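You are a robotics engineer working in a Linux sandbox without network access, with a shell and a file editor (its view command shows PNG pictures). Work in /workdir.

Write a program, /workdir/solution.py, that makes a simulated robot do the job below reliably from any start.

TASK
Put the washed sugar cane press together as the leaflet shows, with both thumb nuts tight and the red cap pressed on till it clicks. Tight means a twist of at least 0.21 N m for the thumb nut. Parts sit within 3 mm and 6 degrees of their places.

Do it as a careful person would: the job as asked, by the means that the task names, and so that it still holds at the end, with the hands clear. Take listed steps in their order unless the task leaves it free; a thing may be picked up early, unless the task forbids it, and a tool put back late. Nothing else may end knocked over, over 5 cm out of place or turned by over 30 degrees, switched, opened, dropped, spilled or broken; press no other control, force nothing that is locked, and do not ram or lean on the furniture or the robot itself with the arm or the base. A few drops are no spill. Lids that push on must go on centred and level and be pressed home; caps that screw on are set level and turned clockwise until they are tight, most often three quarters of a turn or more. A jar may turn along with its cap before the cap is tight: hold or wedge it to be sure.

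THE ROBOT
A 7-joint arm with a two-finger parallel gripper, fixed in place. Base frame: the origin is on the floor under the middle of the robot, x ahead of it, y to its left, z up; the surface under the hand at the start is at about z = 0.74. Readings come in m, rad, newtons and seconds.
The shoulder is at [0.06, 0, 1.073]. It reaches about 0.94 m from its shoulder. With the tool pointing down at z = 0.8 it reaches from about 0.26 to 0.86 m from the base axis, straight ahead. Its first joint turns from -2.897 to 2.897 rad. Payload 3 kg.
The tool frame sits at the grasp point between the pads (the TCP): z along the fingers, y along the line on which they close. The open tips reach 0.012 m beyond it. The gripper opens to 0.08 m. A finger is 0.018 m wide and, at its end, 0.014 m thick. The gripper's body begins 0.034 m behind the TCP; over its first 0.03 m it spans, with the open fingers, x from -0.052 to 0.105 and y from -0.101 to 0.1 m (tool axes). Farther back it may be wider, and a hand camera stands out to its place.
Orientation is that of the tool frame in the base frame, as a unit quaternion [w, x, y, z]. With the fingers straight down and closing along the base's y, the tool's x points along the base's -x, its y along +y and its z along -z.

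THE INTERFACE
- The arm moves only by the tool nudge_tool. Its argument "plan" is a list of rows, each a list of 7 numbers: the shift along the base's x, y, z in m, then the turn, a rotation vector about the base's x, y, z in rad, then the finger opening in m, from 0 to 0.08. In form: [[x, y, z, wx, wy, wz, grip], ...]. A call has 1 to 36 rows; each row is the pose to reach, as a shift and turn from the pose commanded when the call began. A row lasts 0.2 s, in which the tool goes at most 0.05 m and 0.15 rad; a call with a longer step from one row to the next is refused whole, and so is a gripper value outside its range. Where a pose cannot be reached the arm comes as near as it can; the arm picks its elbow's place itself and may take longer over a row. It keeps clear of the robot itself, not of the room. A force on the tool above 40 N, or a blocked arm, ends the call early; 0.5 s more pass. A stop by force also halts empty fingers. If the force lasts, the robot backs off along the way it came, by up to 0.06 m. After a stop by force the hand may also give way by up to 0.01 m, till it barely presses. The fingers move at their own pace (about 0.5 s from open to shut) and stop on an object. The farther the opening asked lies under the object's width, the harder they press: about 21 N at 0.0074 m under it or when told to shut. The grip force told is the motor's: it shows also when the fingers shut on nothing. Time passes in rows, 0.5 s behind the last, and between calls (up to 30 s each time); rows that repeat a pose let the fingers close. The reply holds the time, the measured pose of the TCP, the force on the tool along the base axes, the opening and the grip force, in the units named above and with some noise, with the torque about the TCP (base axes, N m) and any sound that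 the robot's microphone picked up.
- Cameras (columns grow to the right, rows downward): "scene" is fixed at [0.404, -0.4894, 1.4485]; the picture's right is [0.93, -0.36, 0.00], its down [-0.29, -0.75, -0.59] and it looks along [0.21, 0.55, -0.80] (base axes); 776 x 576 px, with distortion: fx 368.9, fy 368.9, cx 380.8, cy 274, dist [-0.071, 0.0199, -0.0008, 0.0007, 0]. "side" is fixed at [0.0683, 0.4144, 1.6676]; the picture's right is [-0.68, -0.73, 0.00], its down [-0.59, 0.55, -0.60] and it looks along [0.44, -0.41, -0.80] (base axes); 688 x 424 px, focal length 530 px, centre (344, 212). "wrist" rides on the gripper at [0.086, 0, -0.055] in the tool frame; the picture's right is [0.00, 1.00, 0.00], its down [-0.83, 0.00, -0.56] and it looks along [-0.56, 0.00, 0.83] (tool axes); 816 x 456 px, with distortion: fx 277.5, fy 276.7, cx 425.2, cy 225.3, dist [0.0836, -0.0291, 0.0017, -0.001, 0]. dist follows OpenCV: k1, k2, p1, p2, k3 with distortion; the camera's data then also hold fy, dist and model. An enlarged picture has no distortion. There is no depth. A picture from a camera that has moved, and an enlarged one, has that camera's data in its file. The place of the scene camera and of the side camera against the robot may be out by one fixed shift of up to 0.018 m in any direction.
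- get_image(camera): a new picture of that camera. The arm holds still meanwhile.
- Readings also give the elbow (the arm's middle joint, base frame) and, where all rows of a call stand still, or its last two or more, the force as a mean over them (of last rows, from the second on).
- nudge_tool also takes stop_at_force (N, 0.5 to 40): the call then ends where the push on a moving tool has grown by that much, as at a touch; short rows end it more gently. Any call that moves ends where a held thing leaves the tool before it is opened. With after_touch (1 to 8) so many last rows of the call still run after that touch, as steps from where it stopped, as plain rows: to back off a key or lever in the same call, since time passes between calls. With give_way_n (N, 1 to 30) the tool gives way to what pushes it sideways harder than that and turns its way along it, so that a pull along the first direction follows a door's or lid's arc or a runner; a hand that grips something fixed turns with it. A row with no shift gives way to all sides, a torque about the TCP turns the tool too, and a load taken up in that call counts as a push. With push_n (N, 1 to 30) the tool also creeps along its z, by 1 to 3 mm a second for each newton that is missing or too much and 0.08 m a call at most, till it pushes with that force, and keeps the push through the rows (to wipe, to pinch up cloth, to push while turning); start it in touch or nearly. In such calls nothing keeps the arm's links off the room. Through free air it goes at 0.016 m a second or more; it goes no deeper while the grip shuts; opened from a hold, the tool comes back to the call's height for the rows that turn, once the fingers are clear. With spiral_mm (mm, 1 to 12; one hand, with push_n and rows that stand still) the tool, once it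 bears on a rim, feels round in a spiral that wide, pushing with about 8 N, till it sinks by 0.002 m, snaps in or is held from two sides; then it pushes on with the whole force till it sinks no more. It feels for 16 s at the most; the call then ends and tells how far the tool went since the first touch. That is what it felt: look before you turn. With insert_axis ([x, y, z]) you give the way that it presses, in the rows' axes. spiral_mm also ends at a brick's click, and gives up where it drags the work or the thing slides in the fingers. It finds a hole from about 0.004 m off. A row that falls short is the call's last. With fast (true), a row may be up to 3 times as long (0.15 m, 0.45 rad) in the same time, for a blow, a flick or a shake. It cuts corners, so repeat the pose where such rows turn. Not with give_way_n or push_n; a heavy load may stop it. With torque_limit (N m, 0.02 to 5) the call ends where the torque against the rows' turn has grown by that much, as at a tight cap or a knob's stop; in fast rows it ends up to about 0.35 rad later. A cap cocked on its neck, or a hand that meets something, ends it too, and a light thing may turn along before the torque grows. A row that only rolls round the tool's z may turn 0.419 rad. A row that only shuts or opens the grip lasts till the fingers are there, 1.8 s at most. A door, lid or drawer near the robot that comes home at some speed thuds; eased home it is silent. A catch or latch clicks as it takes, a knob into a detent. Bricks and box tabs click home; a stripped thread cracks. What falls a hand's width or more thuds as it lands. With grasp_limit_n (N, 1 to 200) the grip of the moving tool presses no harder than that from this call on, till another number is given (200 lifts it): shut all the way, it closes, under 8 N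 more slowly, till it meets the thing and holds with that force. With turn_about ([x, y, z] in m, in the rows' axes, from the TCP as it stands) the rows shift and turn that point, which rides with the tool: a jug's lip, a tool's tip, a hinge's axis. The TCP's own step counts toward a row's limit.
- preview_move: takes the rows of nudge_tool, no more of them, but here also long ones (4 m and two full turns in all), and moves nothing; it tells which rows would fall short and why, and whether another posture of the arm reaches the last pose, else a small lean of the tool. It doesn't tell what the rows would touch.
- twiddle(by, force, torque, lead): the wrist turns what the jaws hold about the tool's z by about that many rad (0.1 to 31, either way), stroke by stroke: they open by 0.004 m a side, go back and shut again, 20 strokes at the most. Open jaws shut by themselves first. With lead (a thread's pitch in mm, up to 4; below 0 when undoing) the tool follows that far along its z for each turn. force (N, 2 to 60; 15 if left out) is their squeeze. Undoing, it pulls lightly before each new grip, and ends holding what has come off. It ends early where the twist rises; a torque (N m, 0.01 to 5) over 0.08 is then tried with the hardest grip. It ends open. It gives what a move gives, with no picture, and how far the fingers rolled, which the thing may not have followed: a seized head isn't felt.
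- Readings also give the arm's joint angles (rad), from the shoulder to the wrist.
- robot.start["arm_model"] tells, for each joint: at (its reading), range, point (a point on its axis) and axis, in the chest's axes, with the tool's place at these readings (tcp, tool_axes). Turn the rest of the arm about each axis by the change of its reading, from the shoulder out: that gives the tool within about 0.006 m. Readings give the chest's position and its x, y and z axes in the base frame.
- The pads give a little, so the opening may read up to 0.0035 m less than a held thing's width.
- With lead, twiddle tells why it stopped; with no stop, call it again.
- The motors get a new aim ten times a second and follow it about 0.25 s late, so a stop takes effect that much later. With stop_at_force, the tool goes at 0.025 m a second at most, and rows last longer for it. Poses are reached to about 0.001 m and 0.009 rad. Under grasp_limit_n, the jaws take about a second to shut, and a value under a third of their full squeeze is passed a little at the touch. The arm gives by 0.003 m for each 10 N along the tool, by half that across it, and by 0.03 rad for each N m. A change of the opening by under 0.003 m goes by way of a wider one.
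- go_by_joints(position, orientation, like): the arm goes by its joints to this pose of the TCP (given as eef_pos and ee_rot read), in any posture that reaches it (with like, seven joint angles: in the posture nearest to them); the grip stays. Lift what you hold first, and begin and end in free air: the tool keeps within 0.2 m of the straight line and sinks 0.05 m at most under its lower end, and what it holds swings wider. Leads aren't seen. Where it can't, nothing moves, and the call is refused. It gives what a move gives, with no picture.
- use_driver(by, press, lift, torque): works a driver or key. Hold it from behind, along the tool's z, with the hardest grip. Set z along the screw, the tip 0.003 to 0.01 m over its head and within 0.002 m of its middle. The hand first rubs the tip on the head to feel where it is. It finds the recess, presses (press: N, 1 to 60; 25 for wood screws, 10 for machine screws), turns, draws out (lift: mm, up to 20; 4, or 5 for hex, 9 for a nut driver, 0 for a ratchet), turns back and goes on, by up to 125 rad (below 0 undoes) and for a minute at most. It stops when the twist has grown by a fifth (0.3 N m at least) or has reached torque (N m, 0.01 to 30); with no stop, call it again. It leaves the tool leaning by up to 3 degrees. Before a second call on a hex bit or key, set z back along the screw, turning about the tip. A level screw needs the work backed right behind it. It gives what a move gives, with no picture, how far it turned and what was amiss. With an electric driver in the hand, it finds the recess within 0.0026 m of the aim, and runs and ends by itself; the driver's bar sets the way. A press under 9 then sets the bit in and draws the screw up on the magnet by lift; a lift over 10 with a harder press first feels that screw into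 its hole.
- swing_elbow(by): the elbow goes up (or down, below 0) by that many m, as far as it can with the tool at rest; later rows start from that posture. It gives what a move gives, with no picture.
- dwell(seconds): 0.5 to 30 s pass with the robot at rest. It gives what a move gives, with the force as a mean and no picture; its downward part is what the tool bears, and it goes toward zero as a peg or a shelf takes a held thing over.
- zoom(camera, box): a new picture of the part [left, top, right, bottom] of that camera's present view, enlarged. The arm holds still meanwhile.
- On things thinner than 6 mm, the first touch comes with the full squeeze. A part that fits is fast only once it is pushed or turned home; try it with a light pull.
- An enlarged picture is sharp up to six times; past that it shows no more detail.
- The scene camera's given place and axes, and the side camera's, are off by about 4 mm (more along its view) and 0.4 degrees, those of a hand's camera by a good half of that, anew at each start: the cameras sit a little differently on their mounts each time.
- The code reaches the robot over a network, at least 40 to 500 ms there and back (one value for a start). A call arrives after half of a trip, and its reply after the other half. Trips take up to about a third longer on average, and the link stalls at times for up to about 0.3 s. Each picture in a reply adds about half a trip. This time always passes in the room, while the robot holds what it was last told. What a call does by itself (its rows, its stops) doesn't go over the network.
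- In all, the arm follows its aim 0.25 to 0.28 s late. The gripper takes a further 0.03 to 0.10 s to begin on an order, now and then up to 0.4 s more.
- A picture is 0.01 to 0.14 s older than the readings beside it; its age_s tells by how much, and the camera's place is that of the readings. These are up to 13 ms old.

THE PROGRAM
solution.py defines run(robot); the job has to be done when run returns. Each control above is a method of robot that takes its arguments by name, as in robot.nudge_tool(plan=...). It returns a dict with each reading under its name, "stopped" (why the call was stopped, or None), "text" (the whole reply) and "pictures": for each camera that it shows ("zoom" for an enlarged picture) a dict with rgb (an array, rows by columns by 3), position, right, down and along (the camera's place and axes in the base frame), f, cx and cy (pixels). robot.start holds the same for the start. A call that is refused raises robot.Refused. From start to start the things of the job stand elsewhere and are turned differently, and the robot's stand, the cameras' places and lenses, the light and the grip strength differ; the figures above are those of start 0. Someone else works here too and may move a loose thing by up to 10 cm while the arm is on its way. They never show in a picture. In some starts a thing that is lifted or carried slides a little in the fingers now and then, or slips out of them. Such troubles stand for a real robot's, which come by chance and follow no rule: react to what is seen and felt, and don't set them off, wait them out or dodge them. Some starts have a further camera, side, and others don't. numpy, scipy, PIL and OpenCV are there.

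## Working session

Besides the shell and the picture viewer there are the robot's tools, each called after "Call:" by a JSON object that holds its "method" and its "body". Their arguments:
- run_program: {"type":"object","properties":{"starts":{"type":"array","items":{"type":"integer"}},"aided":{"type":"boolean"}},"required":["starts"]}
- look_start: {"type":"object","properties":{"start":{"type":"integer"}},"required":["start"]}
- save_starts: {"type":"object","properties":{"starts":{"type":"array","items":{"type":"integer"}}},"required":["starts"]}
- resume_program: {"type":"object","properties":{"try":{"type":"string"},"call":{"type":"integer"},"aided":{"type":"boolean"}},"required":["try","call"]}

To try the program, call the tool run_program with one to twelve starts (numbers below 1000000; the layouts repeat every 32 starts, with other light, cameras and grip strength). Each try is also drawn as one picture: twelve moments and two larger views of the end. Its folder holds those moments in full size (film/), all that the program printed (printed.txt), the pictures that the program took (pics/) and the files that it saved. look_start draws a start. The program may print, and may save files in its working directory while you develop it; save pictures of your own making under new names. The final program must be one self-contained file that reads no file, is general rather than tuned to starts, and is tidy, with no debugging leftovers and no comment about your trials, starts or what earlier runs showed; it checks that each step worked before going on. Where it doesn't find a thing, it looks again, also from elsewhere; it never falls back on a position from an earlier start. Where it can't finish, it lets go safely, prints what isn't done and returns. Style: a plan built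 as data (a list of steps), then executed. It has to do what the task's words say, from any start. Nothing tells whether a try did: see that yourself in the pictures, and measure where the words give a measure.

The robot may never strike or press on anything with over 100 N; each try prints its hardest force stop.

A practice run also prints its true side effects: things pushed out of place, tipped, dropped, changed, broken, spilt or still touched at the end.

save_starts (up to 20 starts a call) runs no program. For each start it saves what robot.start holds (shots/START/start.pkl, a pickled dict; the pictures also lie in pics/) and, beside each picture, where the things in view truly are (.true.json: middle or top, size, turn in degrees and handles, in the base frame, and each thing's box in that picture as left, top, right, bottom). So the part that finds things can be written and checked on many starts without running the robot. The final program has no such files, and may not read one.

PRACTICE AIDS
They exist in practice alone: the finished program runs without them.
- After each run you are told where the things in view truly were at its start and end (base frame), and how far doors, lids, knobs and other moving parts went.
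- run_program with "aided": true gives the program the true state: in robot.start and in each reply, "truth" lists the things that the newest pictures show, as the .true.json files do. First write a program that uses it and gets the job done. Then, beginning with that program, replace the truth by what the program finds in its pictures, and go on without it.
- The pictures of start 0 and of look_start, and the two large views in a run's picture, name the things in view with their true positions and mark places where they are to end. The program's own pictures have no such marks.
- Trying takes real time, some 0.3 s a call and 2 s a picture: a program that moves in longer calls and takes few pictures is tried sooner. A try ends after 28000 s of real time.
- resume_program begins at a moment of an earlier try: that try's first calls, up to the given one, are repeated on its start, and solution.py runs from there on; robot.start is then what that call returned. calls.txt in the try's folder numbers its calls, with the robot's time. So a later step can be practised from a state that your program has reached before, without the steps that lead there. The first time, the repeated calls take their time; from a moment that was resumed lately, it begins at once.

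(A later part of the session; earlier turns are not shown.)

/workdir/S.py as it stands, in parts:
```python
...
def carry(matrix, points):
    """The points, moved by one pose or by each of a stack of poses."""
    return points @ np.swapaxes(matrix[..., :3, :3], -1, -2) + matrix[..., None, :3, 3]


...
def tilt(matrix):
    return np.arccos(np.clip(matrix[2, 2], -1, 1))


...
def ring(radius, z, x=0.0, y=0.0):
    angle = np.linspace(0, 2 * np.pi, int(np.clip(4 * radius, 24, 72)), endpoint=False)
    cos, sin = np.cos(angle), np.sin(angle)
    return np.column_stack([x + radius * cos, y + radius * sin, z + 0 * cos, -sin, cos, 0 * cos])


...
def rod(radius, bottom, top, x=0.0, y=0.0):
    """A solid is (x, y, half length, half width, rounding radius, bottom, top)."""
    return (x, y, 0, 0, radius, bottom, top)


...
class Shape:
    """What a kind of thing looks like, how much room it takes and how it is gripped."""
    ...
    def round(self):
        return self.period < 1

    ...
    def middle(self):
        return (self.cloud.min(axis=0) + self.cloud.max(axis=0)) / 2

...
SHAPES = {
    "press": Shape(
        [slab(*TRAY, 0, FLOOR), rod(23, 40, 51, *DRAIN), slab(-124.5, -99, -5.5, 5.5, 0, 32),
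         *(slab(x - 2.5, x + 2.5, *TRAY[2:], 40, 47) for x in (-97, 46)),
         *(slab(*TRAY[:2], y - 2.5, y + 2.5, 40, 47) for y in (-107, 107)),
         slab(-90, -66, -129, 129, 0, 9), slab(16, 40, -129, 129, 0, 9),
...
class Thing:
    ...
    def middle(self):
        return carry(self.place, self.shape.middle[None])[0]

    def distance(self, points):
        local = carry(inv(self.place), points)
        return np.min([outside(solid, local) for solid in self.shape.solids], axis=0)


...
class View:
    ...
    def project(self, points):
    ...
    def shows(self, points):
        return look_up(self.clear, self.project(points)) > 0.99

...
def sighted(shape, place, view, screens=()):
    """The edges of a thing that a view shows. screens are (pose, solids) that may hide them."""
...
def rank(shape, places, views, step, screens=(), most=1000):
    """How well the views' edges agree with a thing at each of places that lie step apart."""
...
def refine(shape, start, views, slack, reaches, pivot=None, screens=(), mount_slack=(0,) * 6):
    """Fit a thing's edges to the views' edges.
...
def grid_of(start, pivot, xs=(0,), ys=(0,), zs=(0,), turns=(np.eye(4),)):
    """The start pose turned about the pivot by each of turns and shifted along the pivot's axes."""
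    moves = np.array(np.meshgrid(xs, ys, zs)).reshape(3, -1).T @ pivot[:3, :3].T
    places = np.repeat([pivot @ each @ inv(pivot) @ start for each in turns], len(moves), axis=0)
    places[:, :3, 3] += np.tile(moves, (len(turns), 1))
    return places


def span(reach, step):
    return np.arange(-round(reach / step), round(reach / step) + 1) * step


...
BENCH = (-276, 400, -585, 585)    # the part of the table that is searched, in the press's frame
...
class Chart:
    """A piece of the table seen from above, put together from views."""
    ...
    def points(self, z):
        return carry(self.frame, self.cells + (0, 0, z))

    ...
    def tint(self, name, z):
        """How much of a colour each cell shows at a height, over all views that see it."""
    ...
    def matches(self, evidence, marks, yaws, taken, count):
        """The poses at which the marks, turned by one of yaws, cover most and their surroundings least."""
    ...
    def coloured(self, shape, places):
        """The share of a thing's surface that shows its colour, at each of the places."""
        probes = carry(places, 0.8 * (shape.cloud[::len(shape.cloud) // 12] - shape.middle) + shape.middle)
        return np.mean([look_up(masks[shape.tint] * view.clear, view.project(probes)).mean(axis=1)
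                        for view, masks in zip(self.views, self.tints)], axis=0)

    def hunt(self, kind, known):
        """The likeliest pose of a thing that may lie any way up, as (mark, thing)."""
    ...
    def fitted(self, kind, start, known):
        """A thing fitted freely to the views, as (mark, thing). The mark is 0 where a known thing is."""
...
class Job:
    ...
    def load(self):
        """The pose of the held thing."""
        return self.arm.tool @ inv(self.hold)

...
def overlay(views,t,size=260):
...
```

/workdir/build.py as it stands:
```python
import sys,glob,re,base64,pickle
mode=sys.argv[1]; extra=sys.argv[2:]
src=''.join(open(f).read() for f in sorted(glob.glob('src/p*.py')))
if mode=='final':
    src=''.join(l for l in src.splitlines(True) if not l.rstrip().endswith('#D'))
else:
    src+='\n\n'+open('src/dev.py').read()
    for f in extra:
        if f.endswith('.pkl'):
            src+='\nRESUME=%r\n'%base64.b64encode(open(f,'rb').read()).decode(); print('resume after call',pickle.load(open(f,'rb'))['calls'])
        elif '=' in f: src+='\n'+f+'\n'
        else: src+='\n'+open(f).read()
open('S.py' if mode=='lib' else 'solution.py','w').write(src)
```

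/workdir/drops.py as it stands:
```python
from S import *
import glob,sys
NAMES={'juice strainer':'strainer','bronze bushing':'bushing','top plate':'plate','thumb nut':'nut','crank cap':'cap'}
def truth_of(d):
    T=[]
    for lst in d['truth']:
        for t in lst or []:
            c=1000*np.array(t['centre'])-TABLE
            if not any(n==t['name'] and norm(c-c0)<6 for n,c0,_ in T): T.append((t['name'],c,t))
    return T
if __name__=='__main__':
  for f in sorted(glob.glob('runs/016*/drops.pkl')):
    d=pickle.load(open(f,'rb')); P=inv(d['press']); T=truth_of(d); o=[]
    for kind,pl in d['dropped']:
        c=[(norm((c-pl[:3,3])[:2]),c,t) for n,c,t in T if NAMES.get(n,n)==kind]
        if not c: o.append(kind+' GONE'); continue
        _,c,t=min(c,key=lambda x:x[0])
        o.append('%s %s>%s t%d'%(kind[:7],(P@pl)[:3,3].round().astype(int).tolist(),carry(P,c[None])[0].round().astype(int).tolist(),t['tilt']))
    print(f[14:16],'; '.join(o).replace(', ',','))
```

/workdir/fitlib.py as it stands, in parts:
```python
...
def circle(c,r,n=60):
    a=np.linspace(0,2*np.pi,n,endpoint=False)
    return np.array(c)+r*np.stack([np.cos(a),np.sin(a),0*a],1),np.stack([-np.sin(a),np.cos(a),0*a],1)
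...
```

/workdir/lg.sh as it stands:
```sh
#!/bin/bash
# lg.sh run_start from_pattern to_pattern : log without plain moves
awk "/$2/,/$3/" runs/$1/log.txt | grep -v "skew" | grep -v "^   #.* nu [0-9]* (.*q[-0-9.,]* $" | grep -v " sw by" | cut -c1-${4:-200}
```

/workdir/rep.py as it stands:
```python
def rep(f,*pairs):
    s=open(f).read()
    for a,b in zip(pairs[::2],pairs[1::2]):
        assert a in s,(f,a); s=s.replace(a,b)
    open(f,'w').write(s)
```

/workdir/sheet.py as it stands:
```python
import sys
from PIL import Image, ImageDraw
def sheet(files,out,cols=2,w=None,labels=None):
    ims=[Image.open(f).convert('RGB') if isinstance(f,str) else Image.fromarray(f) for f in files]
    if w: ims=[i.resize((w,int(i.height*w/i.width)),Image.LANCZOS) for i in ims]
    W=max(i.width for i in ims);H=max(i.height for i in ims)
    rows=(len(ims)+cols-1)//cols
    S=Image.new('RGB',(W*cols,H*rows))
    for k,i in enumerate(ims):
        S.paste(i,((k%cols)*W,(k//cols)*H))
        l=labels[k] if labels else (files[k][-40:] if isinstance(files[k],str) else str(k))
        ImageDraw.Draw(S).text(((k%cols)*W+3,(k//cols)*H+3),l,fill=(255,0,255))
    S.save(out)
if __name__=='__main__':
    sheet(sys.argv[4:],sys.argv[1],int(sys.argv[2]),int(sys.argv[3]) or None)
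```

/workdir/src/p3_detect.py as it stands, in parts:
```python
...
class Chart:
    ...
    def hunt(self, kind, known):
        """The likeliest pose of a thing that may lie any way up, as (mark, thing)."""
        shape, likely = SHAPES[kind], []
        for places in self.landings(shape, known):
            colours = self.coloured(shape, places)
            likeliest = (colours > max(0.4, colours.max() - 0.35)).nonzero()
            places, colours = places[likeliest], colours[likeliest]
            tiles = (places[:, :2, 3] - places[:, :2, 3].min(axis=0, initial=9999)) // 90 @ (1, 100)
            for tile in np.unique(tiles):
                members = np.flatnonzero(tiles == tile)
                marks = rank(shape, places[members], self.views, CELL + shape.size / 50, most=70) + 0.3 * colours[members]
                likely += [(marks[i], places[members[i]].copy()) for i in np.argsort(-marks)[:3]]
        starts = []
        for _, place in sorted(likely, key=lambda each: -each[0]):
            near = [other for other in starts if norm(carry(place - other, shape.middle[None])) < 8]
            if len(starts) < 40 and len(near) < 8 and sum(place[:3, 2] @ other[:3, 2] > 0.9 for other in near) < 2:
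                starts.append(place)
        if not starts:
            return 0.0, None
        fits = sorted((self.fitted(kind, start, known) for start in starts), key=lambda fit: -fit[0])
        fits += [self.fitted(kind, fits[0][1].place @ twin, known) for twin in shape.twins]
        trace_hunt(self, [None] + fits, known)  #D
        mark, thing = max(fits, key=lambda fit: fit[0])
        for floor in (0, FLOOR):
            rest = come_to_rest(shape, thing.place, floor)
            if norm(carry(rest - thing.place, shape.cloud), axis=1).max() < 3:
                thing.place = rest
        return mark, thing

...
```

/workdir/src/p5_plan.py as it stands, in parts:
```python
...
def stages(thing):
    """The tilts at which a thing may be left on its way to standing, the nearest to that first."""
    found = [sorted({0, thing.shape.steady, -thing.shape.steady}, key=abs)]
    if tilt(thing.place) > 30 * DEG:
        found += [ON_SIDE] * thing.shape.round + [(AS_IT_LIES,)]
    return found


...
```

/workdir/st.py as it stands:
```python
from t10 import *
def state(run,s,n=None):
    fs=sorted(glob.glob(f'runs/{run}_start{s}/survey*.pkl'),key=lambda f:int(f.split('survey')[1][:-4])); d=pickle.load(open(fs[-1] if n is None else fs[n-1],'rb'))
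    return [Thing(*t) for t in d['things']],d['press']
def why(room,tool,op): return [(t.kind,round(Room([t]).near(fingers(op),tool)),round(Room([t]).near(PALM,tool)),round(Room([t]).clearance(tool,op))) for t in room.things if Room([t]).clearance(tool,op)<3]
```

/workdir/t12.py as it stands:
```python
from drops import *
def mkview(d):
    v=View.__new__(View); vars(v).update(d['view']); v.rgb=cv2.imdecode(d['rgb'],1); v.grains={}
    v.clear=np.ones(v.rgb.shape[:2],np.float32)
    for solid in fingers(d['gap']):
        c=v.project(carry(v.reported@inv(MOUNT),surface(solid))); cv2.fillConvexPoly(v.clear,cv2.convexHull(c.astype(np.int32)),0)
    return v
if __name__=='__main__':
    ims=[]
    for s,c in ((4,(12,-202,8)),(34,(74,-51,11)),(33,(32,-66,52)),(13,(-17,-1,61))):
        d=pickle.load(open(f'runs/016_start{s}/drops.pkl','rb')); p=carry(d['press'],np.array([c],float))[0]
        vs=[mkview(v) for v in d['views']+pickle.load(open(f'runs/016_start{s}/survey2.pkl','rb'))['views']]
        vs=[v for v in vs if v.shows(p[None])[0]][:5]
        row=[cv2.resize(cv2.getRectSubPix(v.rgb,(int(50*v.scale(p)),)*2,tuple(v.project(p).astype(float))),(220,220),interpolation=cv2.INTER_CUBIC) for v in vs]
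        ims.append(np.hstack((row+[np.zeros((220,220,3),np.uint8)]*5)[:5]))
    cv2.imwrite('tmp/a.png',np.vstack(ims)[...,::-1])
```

```bash
cd /workdir && export OMP_NUM_THREADS=1 OPENBLAS_NUM_THREADS=1 && python3 build.py lib && cat > t22.py <<'E'
import sys
from st import *
from t12 import mkview
PIN=Shape([rod(5.9,104,115),rod(4,115,125)],[ring(3.5,124.6),ring(5.3,114.6)],smooth=(0,1))
PIN2=Shape([rod(4,115,125)],[ring(3.5,124.6)],smooth=(0,))
END=Shape([rod(5.9,100,107)],[ring(5.3,106.6)])
rows=[]
for f in sorted(glob.glob('runs/01[89]_*/fit*.pkl')+glob.glob('runs/02[12]_*/fit*.pkl')):
    d=pickle.load(open(f,'rb'))
    if d['name']!='inspect' or 'roller' not in d['kind']: continue
    v=mkview(d); p=d['place']
    def sup(sh): return refine(sh,p,[v],(0.7,0.7,0.7,0,0,0),(1.0,0.7,0.5,0.4))[1]
    def rk(sh): return rank(sh,grid_of(p,p,span(1,.5),span(1,.5),span(1,1)),[v],0.5).max()
    rows.append((d['kind'][:5],tilt(p)>1,sup(PIN),sup(PIN2),sup(END),rk(PIN),rk(PIN2),rk(END),f[5:-4],len(sighted(PIN2,p,v))))
pickle.dump(rows,open('tmp/pin.pkl','wb'))
for kind in ('short','long '):
  for lying in (False,True):
    r=[x for x in rows if x[0]==kind and x[1]==lying]; a=np.array([x[2:8] for x in r])
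    print(kind,'lying' if lying else 'standing',len(r)); print(np.percentile(a,[0,3,50,97,100],axis=0).round(2))
    k=np.argsort(a[:,4]); k=k[::-1] if kind=='short' else k
    print([(r[i][8],round(a[i,4],2),r[i][9]) for i in k[:4]])
E
python3 t22.py
```

```text
short standing 97
[[ 0.    0.    0.    0.01 -0.15  0.15]
 [ 0.    0.    0.5   0.03 -0.01  0.32]
 [ 0.13  0.    0.75  0.06  0.02  0.46]
 [ 0.45  0.51  0.92  0.18  0.22  0.57]
 [ 0.87  0.87  0.96  0.32  0.41  0.62]]
[('022_start106/fit014', np.float64(0.41), 30), ('018_start68/fit013', np.float64(0.27), 26), ('019_start18/fit017', np.float64(0.24), 30), ('021_start29/fit015', np.float64(0.22), 34)]
short lying 17
[[ 0.    0.    0.   -0.01 -0.01  0.  ]
 [ 0.    0.    0.   -0.   -0.    0.09]
 [ 0.    0.    0.53  0.04  0.    0.34]
 [ 0.39  0.    0.74  0.18  0.    0.71]
 [ 0.4   0.    0.75  0.24  0.    0.72]]
[('022_start96/fit018', np.float64(0.0), 0), ('022_start96/fit016', np.float64(0.0), 8), ('022_start96/fit014', np.float64(0.0), 6), ('022_start106/fit013', np.float64(0.0), 0)]
long  standing 47
[[0.65 0.74 0.   0.38 0.39 0.08]
 [0.67 0.76 0.   0.38 0.48 0.08]
 [0.77 0.85 0.   0.49 0.58 0.15]
 [0.87 0.96 0.44 0.57 0.68 0.24]
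 [0.95 0.97 0.5  0.58 0.71 0.28]]
[('018_start74/fit023', np.float64(0.39), 34), ('019_start20/fit021', np.float64(0.47), 34), ('019_start18/fit025', np.float64(0.48), 34), ('019_start19/fit019', np.float64(0.5), 34)]
long  lying 6
[[ 0.66  0.7   0.    0.42  0.47 -0.14]
 [ 0.66  0.71  0.    0.42  0.48 -0.14]
 [ 0.75  0.8   0.    0.47  0.56 -0.04]
 [ 0.84  0.92  0.    0.66  0.85  0.29]
 [ 0.85  0.93  0.    0.66  0.85  0.29]]
[('021_start27/fit025', np.float64(0.47), 27), ('018_start76/fit023', np.float64(0.55), 27), ('021_start27/fit023', np.float64(0.55), 29), ('022_start108/fit026', np.float64(0.56), 27)]
```

```bash
cd /workdir && export OMP_NUM_THREADS=1 OPENBLAS_NUM_THREADS=1 && cat > tmp/x5.py <<'E'
import sys; sys.path.insert(0,'.')
from st import *
from t12 import mkview
crops=[]
for s,ns,at,kinds in ((106,(3,5,6),(519,470,22),['short roller','long roller']),(111,(5,8,9),(657,-308,12),['bushing','nut'])):
  for n in ns:
    d=pickle.load(open(f'runs/022_start{s}/survey{n}.pkl','rb')); views=[mkview(v) for v in d['views']]
    p=np.array(at,float); row=[]
    ch=Chart(d['press'],BENCH,views); known=[Thing(*t) for t in d['things'] if t[0] not in kinds or t[2]]
    offers=ch.offers(kinds,known,3,SHAPES[kinds[0]].tint)
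    print(s,n,[(round(float(o[0][0]),2),round(float(o[1][0]),2),*o[0][1].middle[:2].round().astype(int).tolist(),int(tilt(o[0][1].place)>1),max(round(float((k.distance(o[0][1].cloud)<1).mean()),2) for k in known)) for o in sorted(offers,key=lambda o:-o[0][0])[:6]])
    print('   ',[(t[0],t[1][:2,3].round().tolist()) for t in d['things'] if norm(t[1][:3,3]-p)<110 and not t[2]])
    for v in sorted((v for v in views if v.shows(p[None])[0]),key=lambda v:norm(v.eye-p))[:3]:
        x,y=v.project(p); w=150 if s==106 else 70; row.append(cv2.resize(cv2.getRectSubPix(v.rgb,(w,w),(float(x),float(y))),(220,220),interpolation=cv2.INTER_CUBIC))
    crops.append(np.vstack(row))
cv2.imwrite('tmp/s.png',np.hstack(crops)[...,::-1])
E
python3 tmp/x5.py; ./lg.sh 022_start111 '^STEP 3' 'NOTHING' 260 | grep -E "TROUBLE|hunt|DROP" | head -40
```

```text
106 3 [(0.81, 0.72, 286, 308, 0, 0.0), (0.77, 0.79, 368, 249, 0, 0.0), (0.5, 0.43, 519, 470, 1, 0.0), (0.31, 0.3, 1102, 101, 0, 0.0), (0.3, 0.28, 1009, 137, 1, 0.39), (0.29, 0.28, 991, 351, 1, 0.05)]
    [('leaflet', [561.0, 489.0])]
106 5 [(0.34, 0.33, 1013, 139, 1, 0.44), (0.26, 0.26, 1059, 88, 0, 0.01), (0.25, 0.27, 490, 595, 1, 0.12), (0.25, 0.25, 503, 475, 1, 0.0), (0.24, 0.24, 972, 139, 0, 0.0), (0.23, 0.24, 531, 760, 1, 0.0)]
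    [('leaflet', [561.0, 490.0])]
106 6 [(0.32, 0.29, 1011, 139, 1, 0.41), (0.3, 0.3, 627, 421, 1, 0.17), (0.28, 0.31, 1004, 366, 0, 0.0), (0.25, 0.25, 432, 947, 1, 0.0), (0.23, 0.28, 994, 346, 1, 0.12), (0.23, 0.23, 501, 878, 1, 0.0)]
    [('leaflet', [565.0, 494.0])]
111 5 [(0.71, 0.88, 369, -211, 0, 0.0), (0.69, 0.91, 555, -550, 0, 0.0), (0.57, 0.66, 653, -307, 0, 0.0), (0.22, 0.19, 947, -644, 0, 0.0), (0.21, 0.18, 875, -435, 0, 0.5), (0.19, 0.17, 867, -593, 0, 0.5)]
    [('gear', [740.0, -353.0])]
111 8 [(0.68, 0.83, 369, -211, 0, 0.0), (0.67, 0.92, 556, -549, 0, 0.0), (0.56, 0.67, 653, -308, 0, 0.0), (0.23, 0.19, 876, -434, 0, 0.5), (0.21, 0.17, 947, -643, 0, 0.0), (0.18, 0.17, 866, -600, 0, 0.39)]
    [('gear', [740.0, -353.0])]
111 9 [(0.59, 0.67, 655, -309, 0, 0.0), (0.57, 0.9, 368, -208, 0, 0.0), (0.54, 0.86, 554, -549, 0, 0.0), (0.22, 0.13, 975, -660, 0, 0.0), (0.19, 0.2, 956, -631, 0, 0.23), (0.18, 0.18, 878, -434, 0, 0.5)]
    [('gear', [740.0, -353.0])]
TROUBLE the fingers did not close on the bushing
DROP bushing 17 21 [15.26, -36.93, 117.71]
TROUBLE the bushing slipped out of the fingers
  hunt1 bushing 0.00 (626.1 -34.9 42.2 yaw -0.3 tilt 0.9) bushing 0.00 (592.6 -70.7 41.9 yaw -0.3 tilt 0.5)
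  hunt2 nut 0.00 (626.4 -35.3 53.0 yaw -0.2 tilt 4.2) nut 0.00 (592.8 -70.6 52.8 yaw -0.3 tilt 0.1)
  hunt3 bushing 0.76 (758.0 -216.2 9.1 yaw -39.7 tilt 73.8) bushing 0.43 (757.9 -216.6 8.1 yaw -26.3 tilt 67.4)
  hunt4 nut 0.51 (749.1 -220.8 11.9 yaw -27.9 tilt 74.9) nut 0.43 (748.2 -221.0 13.0 yaw -45.4 tilt 80.2)
  hunt5 bushing 0.80 (717.8 -214.0 0.2 yaw -0.4 tilt 0.7) bushing 0.80 (717.8 -214.0 0.2 yaw -0.3 tilt 0.7)
  hunt6 nut 0.55 (718.5 -213.9 11.1 yaw 0.0 tilt 2.1) nut 0.53 (718.0 -213.3 11.2 yaw -0.5 tilt 2.3)
TROUBLE the bushing slipped out of the fingers
  hunt7 bushing 0.00 (592.8 -70.6 42.2 yaw -0.3 tilt 0.2) bushing 0.00 (626.2 -35.0 42.5 yaw -0.3 tilt 1.0)
  hunt8 nut 0.00 (626.4 -35.2 53.2 yaw -0.1 tilt 4.2) nut 0.00 (592.8 -70.6 53.2 yaw -0.3 tilt 0.1)
  hunt9 bushing 0.82 (762.3 -216.4 22.4 yaw -0.3 tilt 179.8) bushing 0.82 (762.3 -216.4 22.4 yaw -0.3 tilt 179.8)
  hunt10 nut 0.61 (762.2 -216.3 9.6 yaw -0.3 tilt 177.2) nut 0.61 (762.2 -216.3 9.6 yaw -0.3 tilt 177.1)
  hunt11 bushing 0.23 (650.6 -308.3 25.3 yaw -153.4 tilt 156.3) bushing 0.22 (656.1 -308.0 -5.1 yaw -0.3 tilt 1.2)
  hunt12 nut 0.32 (662.8 -295.8 17.0 yaw -44.0 tilt 108.5) nut 0.32 (656.9 -304.7 15.9 yaw 69.8 tilt 89.0)
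TROUBLE the bushing is not where it was seen
  hunt13 bushing 0.00 (625.9 -34.9 42.6 yaw -0.3 tilt 0.5) bushing 0.00 (592.6 -70.5 42.2 yaw -0.3 tilt 0.7)
  hunt14 nut 0.00 (626.5 -35.3 53.3 yaw -0.1 tilt 5.4) nut 0.00 (626.5 -35.3 53.3 yaw 0.5 tilt 5.3)
  hunt15 bushing 0.44 (368.3 -211.6 23.1 yaw -0.1 tilt 173.4) bushing 0.43 (371.0 -210.9 22.3 yaw -0.1 tilt 165.7)
  hunt16 nut 0.69 (366.6 -210.1 -0.4 yaw 0.2 tilt 3.6) nut 0.69 (366.6 -210.1 -0.4 yaw -0.3 tilt 3.1)
TROUBLE what looked like a bushing is a nut
  hunt17 bushing 0.00 (592.9 -70.7 42.1 yaw -0.3 tilt 0.4) bushing 0.00 (626.2 -35.2 42.4 yaw -0.3 tilt 0.9)
  hunt18 nut 0.00 (626.1 -35.2 53.3 yaw -0.2 tilt 1.4) nut 0.00 (592.9 -70.5 53.1 yaw -0.3 tilt 0.3)
  hunt19 bushing 0.50 (554.8 -552.0 -10.7 yaw 0.1 tilt 9.0) bushing 0.44 (559.0 -553.7 23.4 yaw -0.4 tilt 172.9)
  hunt20 nut 0.69 (557.0 -553.8 -0.1 yaw -0.3 tilt 3.4) nut 0.69 (557.1 -553.8 -0.1 yaw -0.3 tilt 3.8)
TROUBLE what looked like a bushing is a nut
  hunt21 bushing 0.00 (626.2 -35.4 42.8 yaw -0.3 tilt 1.3) bushing 0.00 (592.5 -70.7 42.4 yaw -0.3 tilt 0.8)
TROUBLE no bushing was found
  hunt22 bushing 0.00 (592.7 -70.9 42.3 yaw -0.3 tilt 0.7) bushing 0.00 (626.0 -35.1 42.8 yaw -0.3 tilt 0.9)
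TROUBLE no bushing was found
  hunt23 bushing 0.00 (625.8 -35.0 42.8 yaw -0.3 tilt 0.6) bushing 0.00 (592.7 -70.7 42.4 yaw -0.3 tilt 0.5)
TROUBLE no bushing was found
  hunt24 bushing 0.00 (592.8 -70.5 42.4 yaw -0.3 tilt 0.1) bushing 0.00 (626.1 -35.0 42.7 yaw -0.3 tilt 1.0)
TROUBLE no bushing was found
  hunt25 bushing 0.00 (626.1 -35.1 42.2 yaw -0.3 tilt 0.6) bushing 0.00 (592.7 -70.6 41.9 yaw -0.3 tilt 0.5)
TROUBLE no bushing was found
  hunt26 bushing 0.00 (592.9 -70.7 42.3 yaw -0.3 tilt 0.2) bushing 0.00 (626.1 -35.3 42.6 yaw -0.3 tilt 0.8)
TROUBLE no bushing was found
```

View /workdir/tmp/s.png

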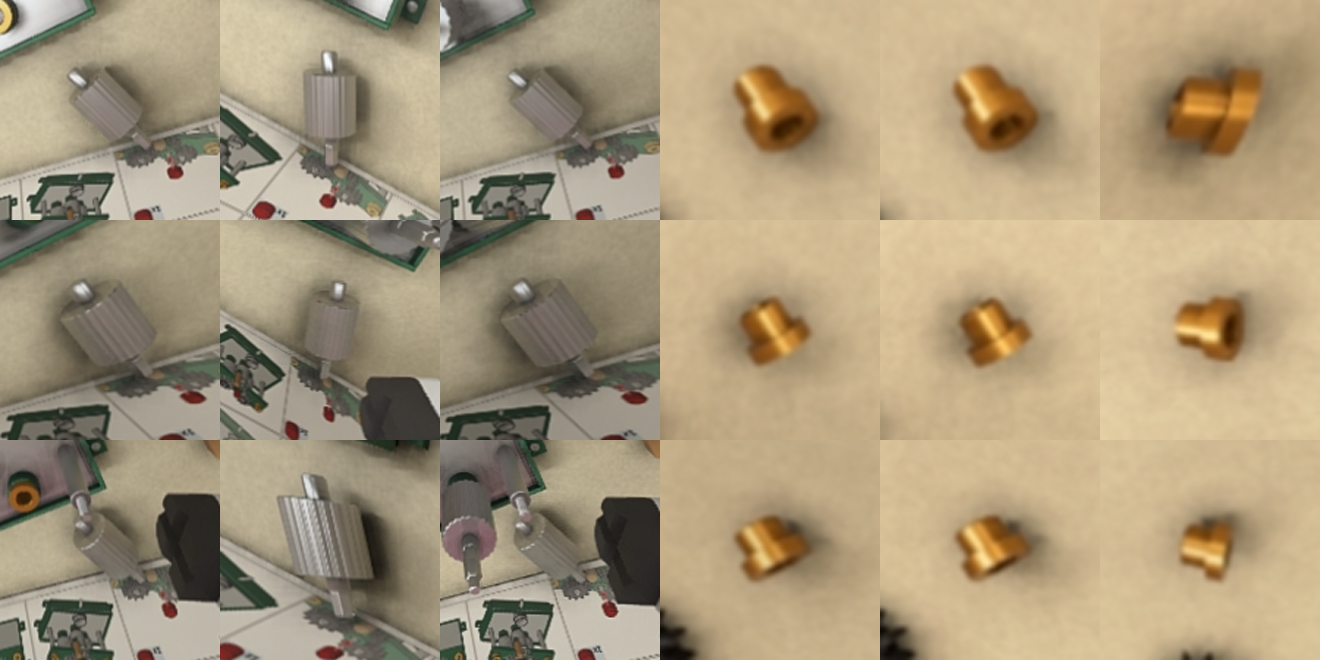

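```bash
cd /workdir && export OMP_NUM_THREADS=1 OPENBLAS_NUM_THREADS=1 && grep -E "found|TROUBLE" runs/022_start106/log.txt | cut -c1-400 | head -9 | sed 's/carton.*cap//'; cat > tmp/x6.py <<'E'
import sys; sys.path.insert(0,'.')
from st import *
from t12 import mkview
ims=[]
for n in (3,4,5,6):
    d=pickle.load(open(f'runs/022_start106/survey{n}.pkl','rb')); views=[mkview(v) for v in d['views']]
    ch=Chart(d['press'],BENCH,views); known=[Thing(*t) for t in d['things'] if 'roller' not in t[0] or t[2]]
    print(n,[(t[0],t[1][:2,3].round().tolist(),t[2]) for t in d['things'] if 'roller' in t[0]])
    ev=ch.tint('steel',22.3); taken=np.any([(t.distance(ch.points(22.3))<8)|(t.distance(ch.points(3))<6) for t in known],axis=0)
    im=cv2.cvtColor((ev*255).astype(np.uint8),cv2.COLOR_GRAY2BGR); im[taken,2]=150
    sh=SHAPES['short roller']; cloud=carry(sh.rests[1],sh.cloud)
    for c,p in ch.matches(ev,cloud,span(np.pi,5/65),taken,11):
        x,y,_=(inv(ch.frame)@p)[:3,3]; q=(int((x-BENCH[0])/3),int((y-BENCH[2])/3)); cv2.circle(im,q,3,(0,255,0),1); cv2.putText(im,'%.0f'%(100*c),(q[0]+4,q[1]),0,0.3,(0,255,255))
    ims.append(im)
cv2.imwrite('tmp/s.png',cv2.resize(np.hstack(ims),None,fx=1.6,fy=1.6))
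E
python3 tmp/x6.py; python3 sheet.py tmp/a.png 1 780 runs/022_start111/hunt11.jpg runs/022_start111/hunt9.jpg
```

```text
  found  642,58; bushing 539,-15; bushing 722,230; bushing 630,-114; nut 622,-27; nut 607,134; straine 451,132; short r 287,307; short r 381,485 L; long ro 368,249
TROUBLE the bushing slipped out of the fingers
  found  642,58; bushing 630,-114; bushing 539,-14; bushing 622,-27; nut 607,134; short r 286,308; short r 381,485 L; long ro 368,249
TROUBLE the fingers did not close on the short roller
  found  642,58; nut 622,-28; nut 606,134; short r 286,308; short r 367,249
TROUBLE no long roller was found
  found  642,59; nut 607,134; nut 622,-27; long ro 1051,86
TROUBLE the long roller is not where it was seen
  found  642,58; nut 607,134; nut 623,-28
3 [('short roller', [286.0, 308.0], False), ('short roller', [368.0, 249.0], False)]
4 [('short roller', [517.0, 299.0], True), ('short roller', [467.0, 350.0], True), ('long roller', [1052.0, 86.0], False)]
5 [('short roller', [517.0, 299.0], True), ('short roller', [467.0, 350.0], True)]
6 [('short roller', [517.0, 299.0], True), ('short roller', [467.0, 350.0], True)]
```

View /workdir/tmp/s.png

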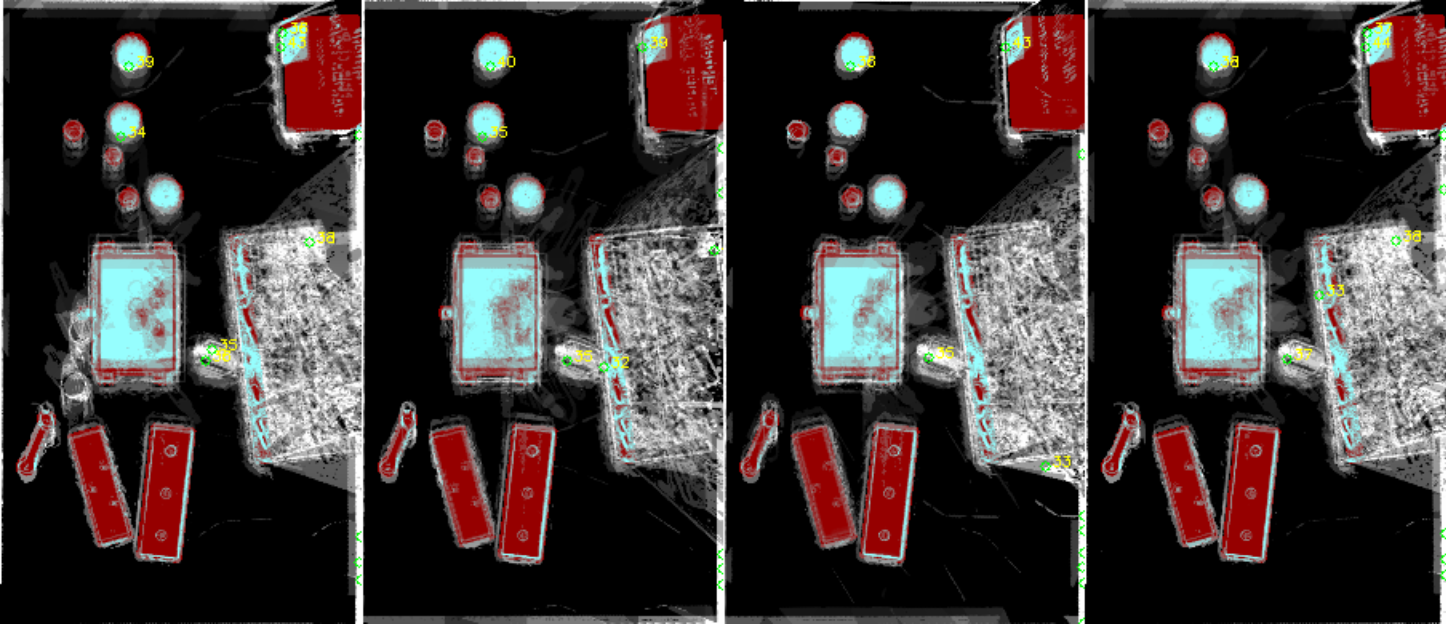

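View /workdir/tmp/a.png

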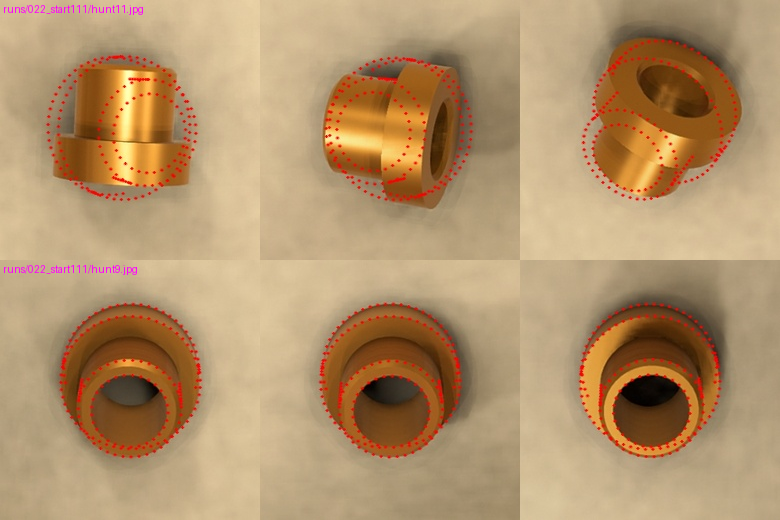

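```bash
cd /workdir && export OMP_NUM_THREADS=1 OPENBLAS_NUM_THREADS=1 && cat > tmp/x7.py <<'E'
import sys; sys.path.insert(0,'.')
from st import *
from t12 import mkview
d=pickle.load(open('runs/022_start111/hunt11.pkl','rb')); views=[mkview(v) for v in d['views']]
a,b=d['cells']; known=[Thing(*t) for t in d['known']]
print(carry(d['frame'],np.array([a,b])).round())
for vs in ([views[0]],[views[1]],[views[2]],views[:2],views[1:]):
    ch=Chart(d['frame'],(a[0],b[0]+1,a[1],b[1]+1),vs); m,t=ch.hunt('bushing',known)
    print(len(vs),round(m,2),t.middle.round(1),t.place[:3,2].round(2))
E
python3 tmp/x7.py; grep -B14 "hunt11" runs/022_start111/log.txt | grep -v skew | cut -c1-150
```

```text
[[ 634. -328.    0.]
 [ 685. -277.    0.]]
1 0.36 [ 655.2 -309.9   14.4] [ 0.27  0.62 -0.74]
1 0.36 [ 657.6 -309.5    6.6] [-0.25  0.24  0.94]
1 0.75 [ 655.8 -308.2   11.9] [0.48 0.83 0.28]
2 0.28 [ 654.6 -306.7   17.4] [ 0.29 -0.24 -0.93]
2 0.76 [ 655.8 -308.1   12.2] [0.48 0.83 0.28]
   twins 0.92
  fit13 hold 0.92 d [-0.22, -0.22, 0.53] rot [-0.1, -0.0, 0.0] 
   kept [-0.0, -0.0, 0.37]
   #230 t676 nu 2 (658.8 -311.8 63.5 roll -72.1 lean 46.1,14.1) w18.4 G29 F2,-1,-0.3 T-0.02,0.00,-0.03 q-0.7,0.0,0.8 
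   #231 t679 nu 8 stop_=5 (658.4 -312.2 26.6 roll -72.5 lean 46.4,13.9) w18.4 G29 F-0,-0,-0.2 T0.01,0.03,0.04 q-0.7,0.0,0.7 
   #232 t682 nu 15 stop_=3 (658.5 -312.7 21.3 roll -72.5 lean 46.4,13.9) w18.4 G29 F0,-0,0.3 T-0.01,-0.01,0.00 q-0.7,0.0,0.7 stopped in row 9: force
   #233 t683 nu 2 (658.5 -312.7 21.3 roll -72.5 lean 46.4,13.9) w32.9 F-0,0,-0.1 T0.02,0.01,0.00 q-0.7,0.0,0.7 
   #234 t685 nu 3 (658.8 -309.3 53.2 roll -72.9 lean 46.5,13.6) w32.9 F-0,0,-0.8 T0.04,0.03,0.04 q-0.7,0.0,0.8 
   #235 t693 nu 36 (667.2 -289.9 145.5 roll 88.9 lean -2.0,-0.2) w79.8 F-1,0,-0.5 T0.05,0.01,0.00 q-0.6,0.2,-1.4 
   #237 t698 nu 18 (672.2 -305.9 145.1 roll -0.3 lean -0.1,2.1) w79.8 F1,-0,0.4 T0.01,-0.03,-0.01 q-0.4,-0.1,-0.0 
   #239 t703 nu 16 (660.6 -311.3 144.4 roll -69.2 lean 1.9,1.0) w79.8 F0,1,-0.8 T-0.02,-0.06,0.02 q-0.2,-0.3,1.0 
  hunt11 bushing 0.23 (650.6 -308.3 25.3 yaw -153.4 tilt 156.3) bushing 0.22 (656.1 -308.0 -5.1 yaw -0.3 tilt 1.2)
```

```bash
cd /workdir && export OMP_NUM_THREADS=1 OPENBLAS_NUM_THREADS=1 && cat >> tmp/x7.py <<'E'
import S
cv2.imwrite('tmp/a.png',S.overlay(views,t))
for v in views:
    ch=Chart(d['frame'],(a[0],b[0]+1,a[1],b[1]+1),[v]); m,u=ch.fitted('bushing',t.place,known); print('single',round(m,2),u.middle.round(1),u.place[:3,2].round(2), ch.coloured(t.shape,t.place[None]))
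ch=Chart(d['frame'],(a[0],b[0]+1,a[1],b[1]+1),views); print(ch.fitted('bushing',t.place,known)[0])
E
sed -i 's/^for vs in .*/for vs in (views[1:],):/' tmp/x7.py; python3 tmp/x7.py
```

```text
[[ 634. -328.    0.]
 [ 685. -277.    0.]]
2 0.76 [ 655.8 -308.1   12.2] [0.48 0.83 0.28]
single 0.53 [ 656.1 -308.4   14.8] [0.47 0.8  0.37] [0.8333333]
single 0.76 [ 655.8 -308.1   12.4] [0.48 0.83 0.28] [1.]
single 0.75 [ 655.8 -308.3   11.9] [0.48 0.83 0.28] [1.]
0.6340270908082216
```

View /workdir/tmp/a.png

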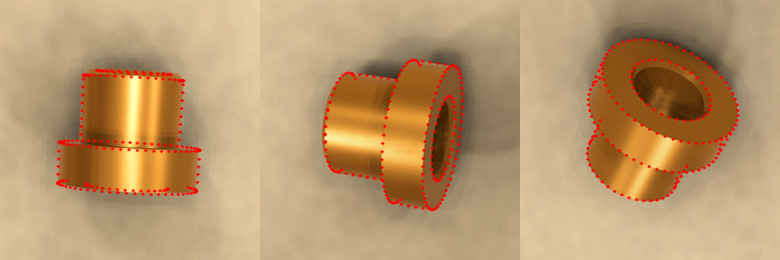

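```bash
cd /workdir && export OMP_NUM_THREADS=1 OPENBLAS_NUM_THREADS=1 && python3 - <<'E'
from rep import rep
rep('src/p3_detect.py','if len(starts) < 40 and len(near) < 8 and','if len(starts) < 48 and len(near) < 24 and')
E
python3 build.py lib; cat > t23.py <<'E'
# re-run saved hunts: python3 t23.py glob...
import sys
from st import *
from t12 import mkview
for f in [f for g in sys.argv[1:] for f in sorted(glob.glob(g))]:
    d=pickle.load(open(f,'rb')); a,b=d['cells']
    if b[0]-a[0]>130 or not d['fits']: continue
    m0,kind,p0=d['fits'][0]
    if kind not in('bushing','nut','cap','strainer'): continue
    views=[mkview(v) for v in d['views']]; known=[Thing(*t) for t in d['known']]; t0=time.time()
    m,t=Chart(d['frame'],(a[0],b[0]+1,a[1],b[1]+1),views).hunt(kind,known)
    if abs(m-m0)>0.03: print(f[5:],kind,'%.2f tilt %.0f -> %.2f tilt %.0f t%.0f'%(m0,np.degrees(tilt(p0)),m,np.degrees(tilt(t.place)),time.time()-t0),flush=True)
    else: print('.',end='',flush=True)
E
(timeout 500 python3 t23.py 'runs/022_start111/hunt*.pkl' 'runs/022_start10[0-9]/hunt*.pkl' > tmp/o1.txt & timeout 500 python3 t23.py 'runs/022_start[569]*/hunt*.pkl' > tmp/o2.txt; wait); cat tmp/o1.txt tmp/o2.txt; echo; ./lg.sh 022_start54 '^STEP 0' '^STEP 4' 200 | grep -E "TROUBLE|hunt|DROP|STEP|found" | sed 's/carton.*cap//' | cut -c1-170 | head -60
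```

```text
.022_start111/hunt11.pkl bushing 0.23 tilt 156 -> 0.63 tilt 74 t3
................................022_start106/hunt8.pkl nut 0.54 tilt 2 -> 0.48 tilt 138 t3
.....022_start107/hunt18.pkl nut 0.46 tilt 141 -> 0.55 tilt 1 t3
......................................022_start54/hunt17.pkl bushing 0.27 tilt 172 -> 0.69 tilt 74 t4
.............................................
STEP 0 strainer (-70.0, 0.0) after call 33 real 192
TROUBLE the strainer slipped out of the fingers
  hunt1 strainer 0.42 (288.6 474.5 30.8 yaw 44.8 tilt 4.0) strainer 0.41 (290.6 480.2 30.2 yaw 45.0 tilt 5.7)
  found  672,292; bushing 429,239; bushing 420,400; bushing 473,192; nut 45
  hunt2 strainer 0.82 (617.8 190.7 0.4 yaw 44.9 tilt 0.3) strainer 0.65 (617.3 189.7 0.6 yaw 44.8 tilt 4.7)
STEP 1 bushing (-16.1, 0.0) after call 92 real 477
DROP bushing 9 13 [-16.45, -2.21, 113.4]
TROUBLE the bushing slipped out of the fingers
  hunt3 bushing 0.43 (381.5 452.7 36.2 yaw 46.1 tilt 19.8) bushing 0.42 (378.7 456.0 36.7 yaw 45.4 tilt 12.3)
  hunt4 nut 0.66 (454.4 438.0 -0.5 yaw 46.0 tilt 3.7) nut 0.66 (454.4 438.0 -0.5 yaw 45.1 tilt 3.8)
  hunt5 bushing 0.56 (371.8 465.5 48.7 yaw 28.2 tilt 74.0) bushing 0.43 (381.5 452.7 36.2 yaw 46.1 tilt 19.8)
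  hunt6 nut 0.51 (377.5 455.5 42.5 yaw 47.0 tilt 15.5) nut 0.50 (377.5 455.5 42.3 yaw 45.6 tilt 12.7)
  hunt7 bushing 0.00 (375.6 449.0 66.2 yaw -108.8 tilt 159.8) bushing 0.00 (381.0 451.4 62.2 yaw 93.3 tilt 156.0)
  hunt8 nut 0.11 (383.9 443.3 49.9 yaw 47.5 tilt 57.4) nut 0.08 (382.3 458.6 55.9 yaw 18.8 tilt 84.0)
  found  672,293; bushing 473,193; bushing 429,240; bushing 455,436; nut 54
  hunt9 bushing 0.80 (474.3 192.9 0.5 yaw 44.9 tilt 0.5) bushing 0.80 (474.3 192.9 0.5 yaw 44.9 tilt 0.5)
  hunt10 nut 0.54 (474.9 193.5 11.4 yaw 45.0 tilt 3.9) nut 0.52 (474.5 193.0 22.6 yaw 45.0 tilt 178.5)
  hunt11 bushing 0.81 (430.0 239.6 0.5 yaw 44.8 tilt 0.6) bushing 0.81 (430.0 239.6 0.5 yaw 44.9 tilt 0.5)
  hunt12 nut 0.54 (430.4 240.1 11.5 yaw 45.0 tilt 2.3) nut 0.51 (430.2 239.8 22.5 yaw 45.0 tilt 179.0)
  hunt13 bushing 0.47 (455.8 437.6 23.9 yaw 44.9 tilt 177.5) bushing 0.45 (456.0 439.5 24.0 yaw -58.3 tilt 173.6)
  hunt14 nut 0.70 (454.5 438.3 -0.1 yaw 44.9 tilt 3.3) nut 0.70 (454.5 438.2 -0.0 yaw 44.5 tilt 2.8)
  hunt15 bushing 0.45 (547.6 449.5 23.9 yaw -159.7 tilt 172.8) bushing 0.41 (542.9 445.8 21.8 yaw 146.7 tilt 159.9)
  hunt16 nut 0.69 (547.9 447.8 0.0 yaw 44.7 tilt 3.6) nut 0.69 (548.0 447.8 -0.0 yaw 44.9 tilt 3.6)
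  hunt17 bushing 0.27 (433.1 354.8 26.9 yaw -160.8 tilt 171.6) bushing 0.26 (431.8 352.8 -4.6 yaw 44.9 tilt 0.8)
TROUBLE the bushing is not where it was seen
  hunt18 bushing 0.08 (450.5 438.6 26.9 yaw 45.0 tilt 174.4) bushing -0.13 (457.5 450.5 19.5 yaw 4.1 tilt 76.7)
  found nut 454,438; nut 548,447;  672,293; bushing 429,239; bushing 473,19
  hunt19 bushing 0.80 (429.8 239.6 0.8 yaw 45.0 tilt 1.0) bushing 0.80 (429.9 239.5 0.8 yaw 44.8 tilt 1.0)
STEP 2 bushing (16.3, 36.0) after call 221 real 998
  hunt20 bushing 0.79 (474.4 192.9 0.1 yaw 44.9 tilt 0.9) bushing 0.79 (474.4 192.9 0.1 yaw 44.9 tilt 0.8)
  hunt21 nut 0.56 (475.3 193.3 11.0 yaw 45.3 tilt 4.1) nut 0.56 (475.5 193.5 11.0 yaw 43.5 tilt 6.1)
STEP 3 bushing (16.3, -36.0) after call 241 real 1039
TROUBLE no bushing was found
  hunt22 bushing 0.45 (457.1 436.2 -10.0 yaw 45.3 tilt 12.4) bushing 0.45 (447.6 440.1 25.2 yaw 47.2 tilt 160.5)
  hunt23 nut 0.68 (454.5 438.3 -0.3 yaw 45.0 tilt 4.7) nut 0.68 (454.5 438.3 -0.3 yaw 44.4 tilt 4.7)
  found  672,292; bushing 431,354; nut 455,437; nut 547,446; short r 91,683
  hunt24 bushing 0.43 (457.2 435.7 24.0 yaw 44.8 tilt 171.2) bushing 0.41 (459.4 439.6 21.7 yaw -161.4 tilt 165.0)
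  hunt25 nut 0.68 (454.5 438.2 0.0 yaw 44.4 tilt 3.3) nut 0.68 (454.5 438.2 -0.3 yaw 44.9 tilt 4.0)
  hunt26 bushing 0.46 (545.7 447.1 -9.6 yaw 45.0 tilt 6.1) bushing 0.45 (547.7 449.4 23.9 yaw 44.7 tilt 173.6)
  hunt27 nut 0.68 (548.8 447.3 -0.1 yaw 45.1 tilt 3.8) nut 0.68 (547.8 447.8 0.1 yaw 44.7 tilt 3.8)
  hunt28 bushing 0.69 (443.2 351.4 9.5 yaw 68.5 tilt 73.8) bushing 0.30 (440.1 351.7 21.4 yaw 99.8 tilt 139.0)
DROP bushing 6 21 [-47.98, -200.37, 102.7]
TROUBLE the bushing slipped out of the fingers
  hunt29 bushing 0.00 (327.8 514.4 42.3 yaw 44.9 tilt 0.4) bushing 0.00 (326.6 562.4 42.5 yaw 44.9 tilt 1.2)
  found nut 454,438; nut 548,447;  672,293; bushing 168,475; short r 91,683
  hunt30 bushing 0.66 (168.7 463.0 8.9 yaw 10.8 tilt 73.7) bushing 0.25 (163.9 466.8 24.1 yaw -135.1 tilt 144.2)
  hunt31 bushing 0.79 (162.1 460.6 0.4 yaw 44.9 tilt 0.6) bushing 0.79 (162.0 460.5 0.4 yaw 44.9 tilt 0.8)
STEP 4 short roller (16.3, 36.0) after call 367 real 1624
```

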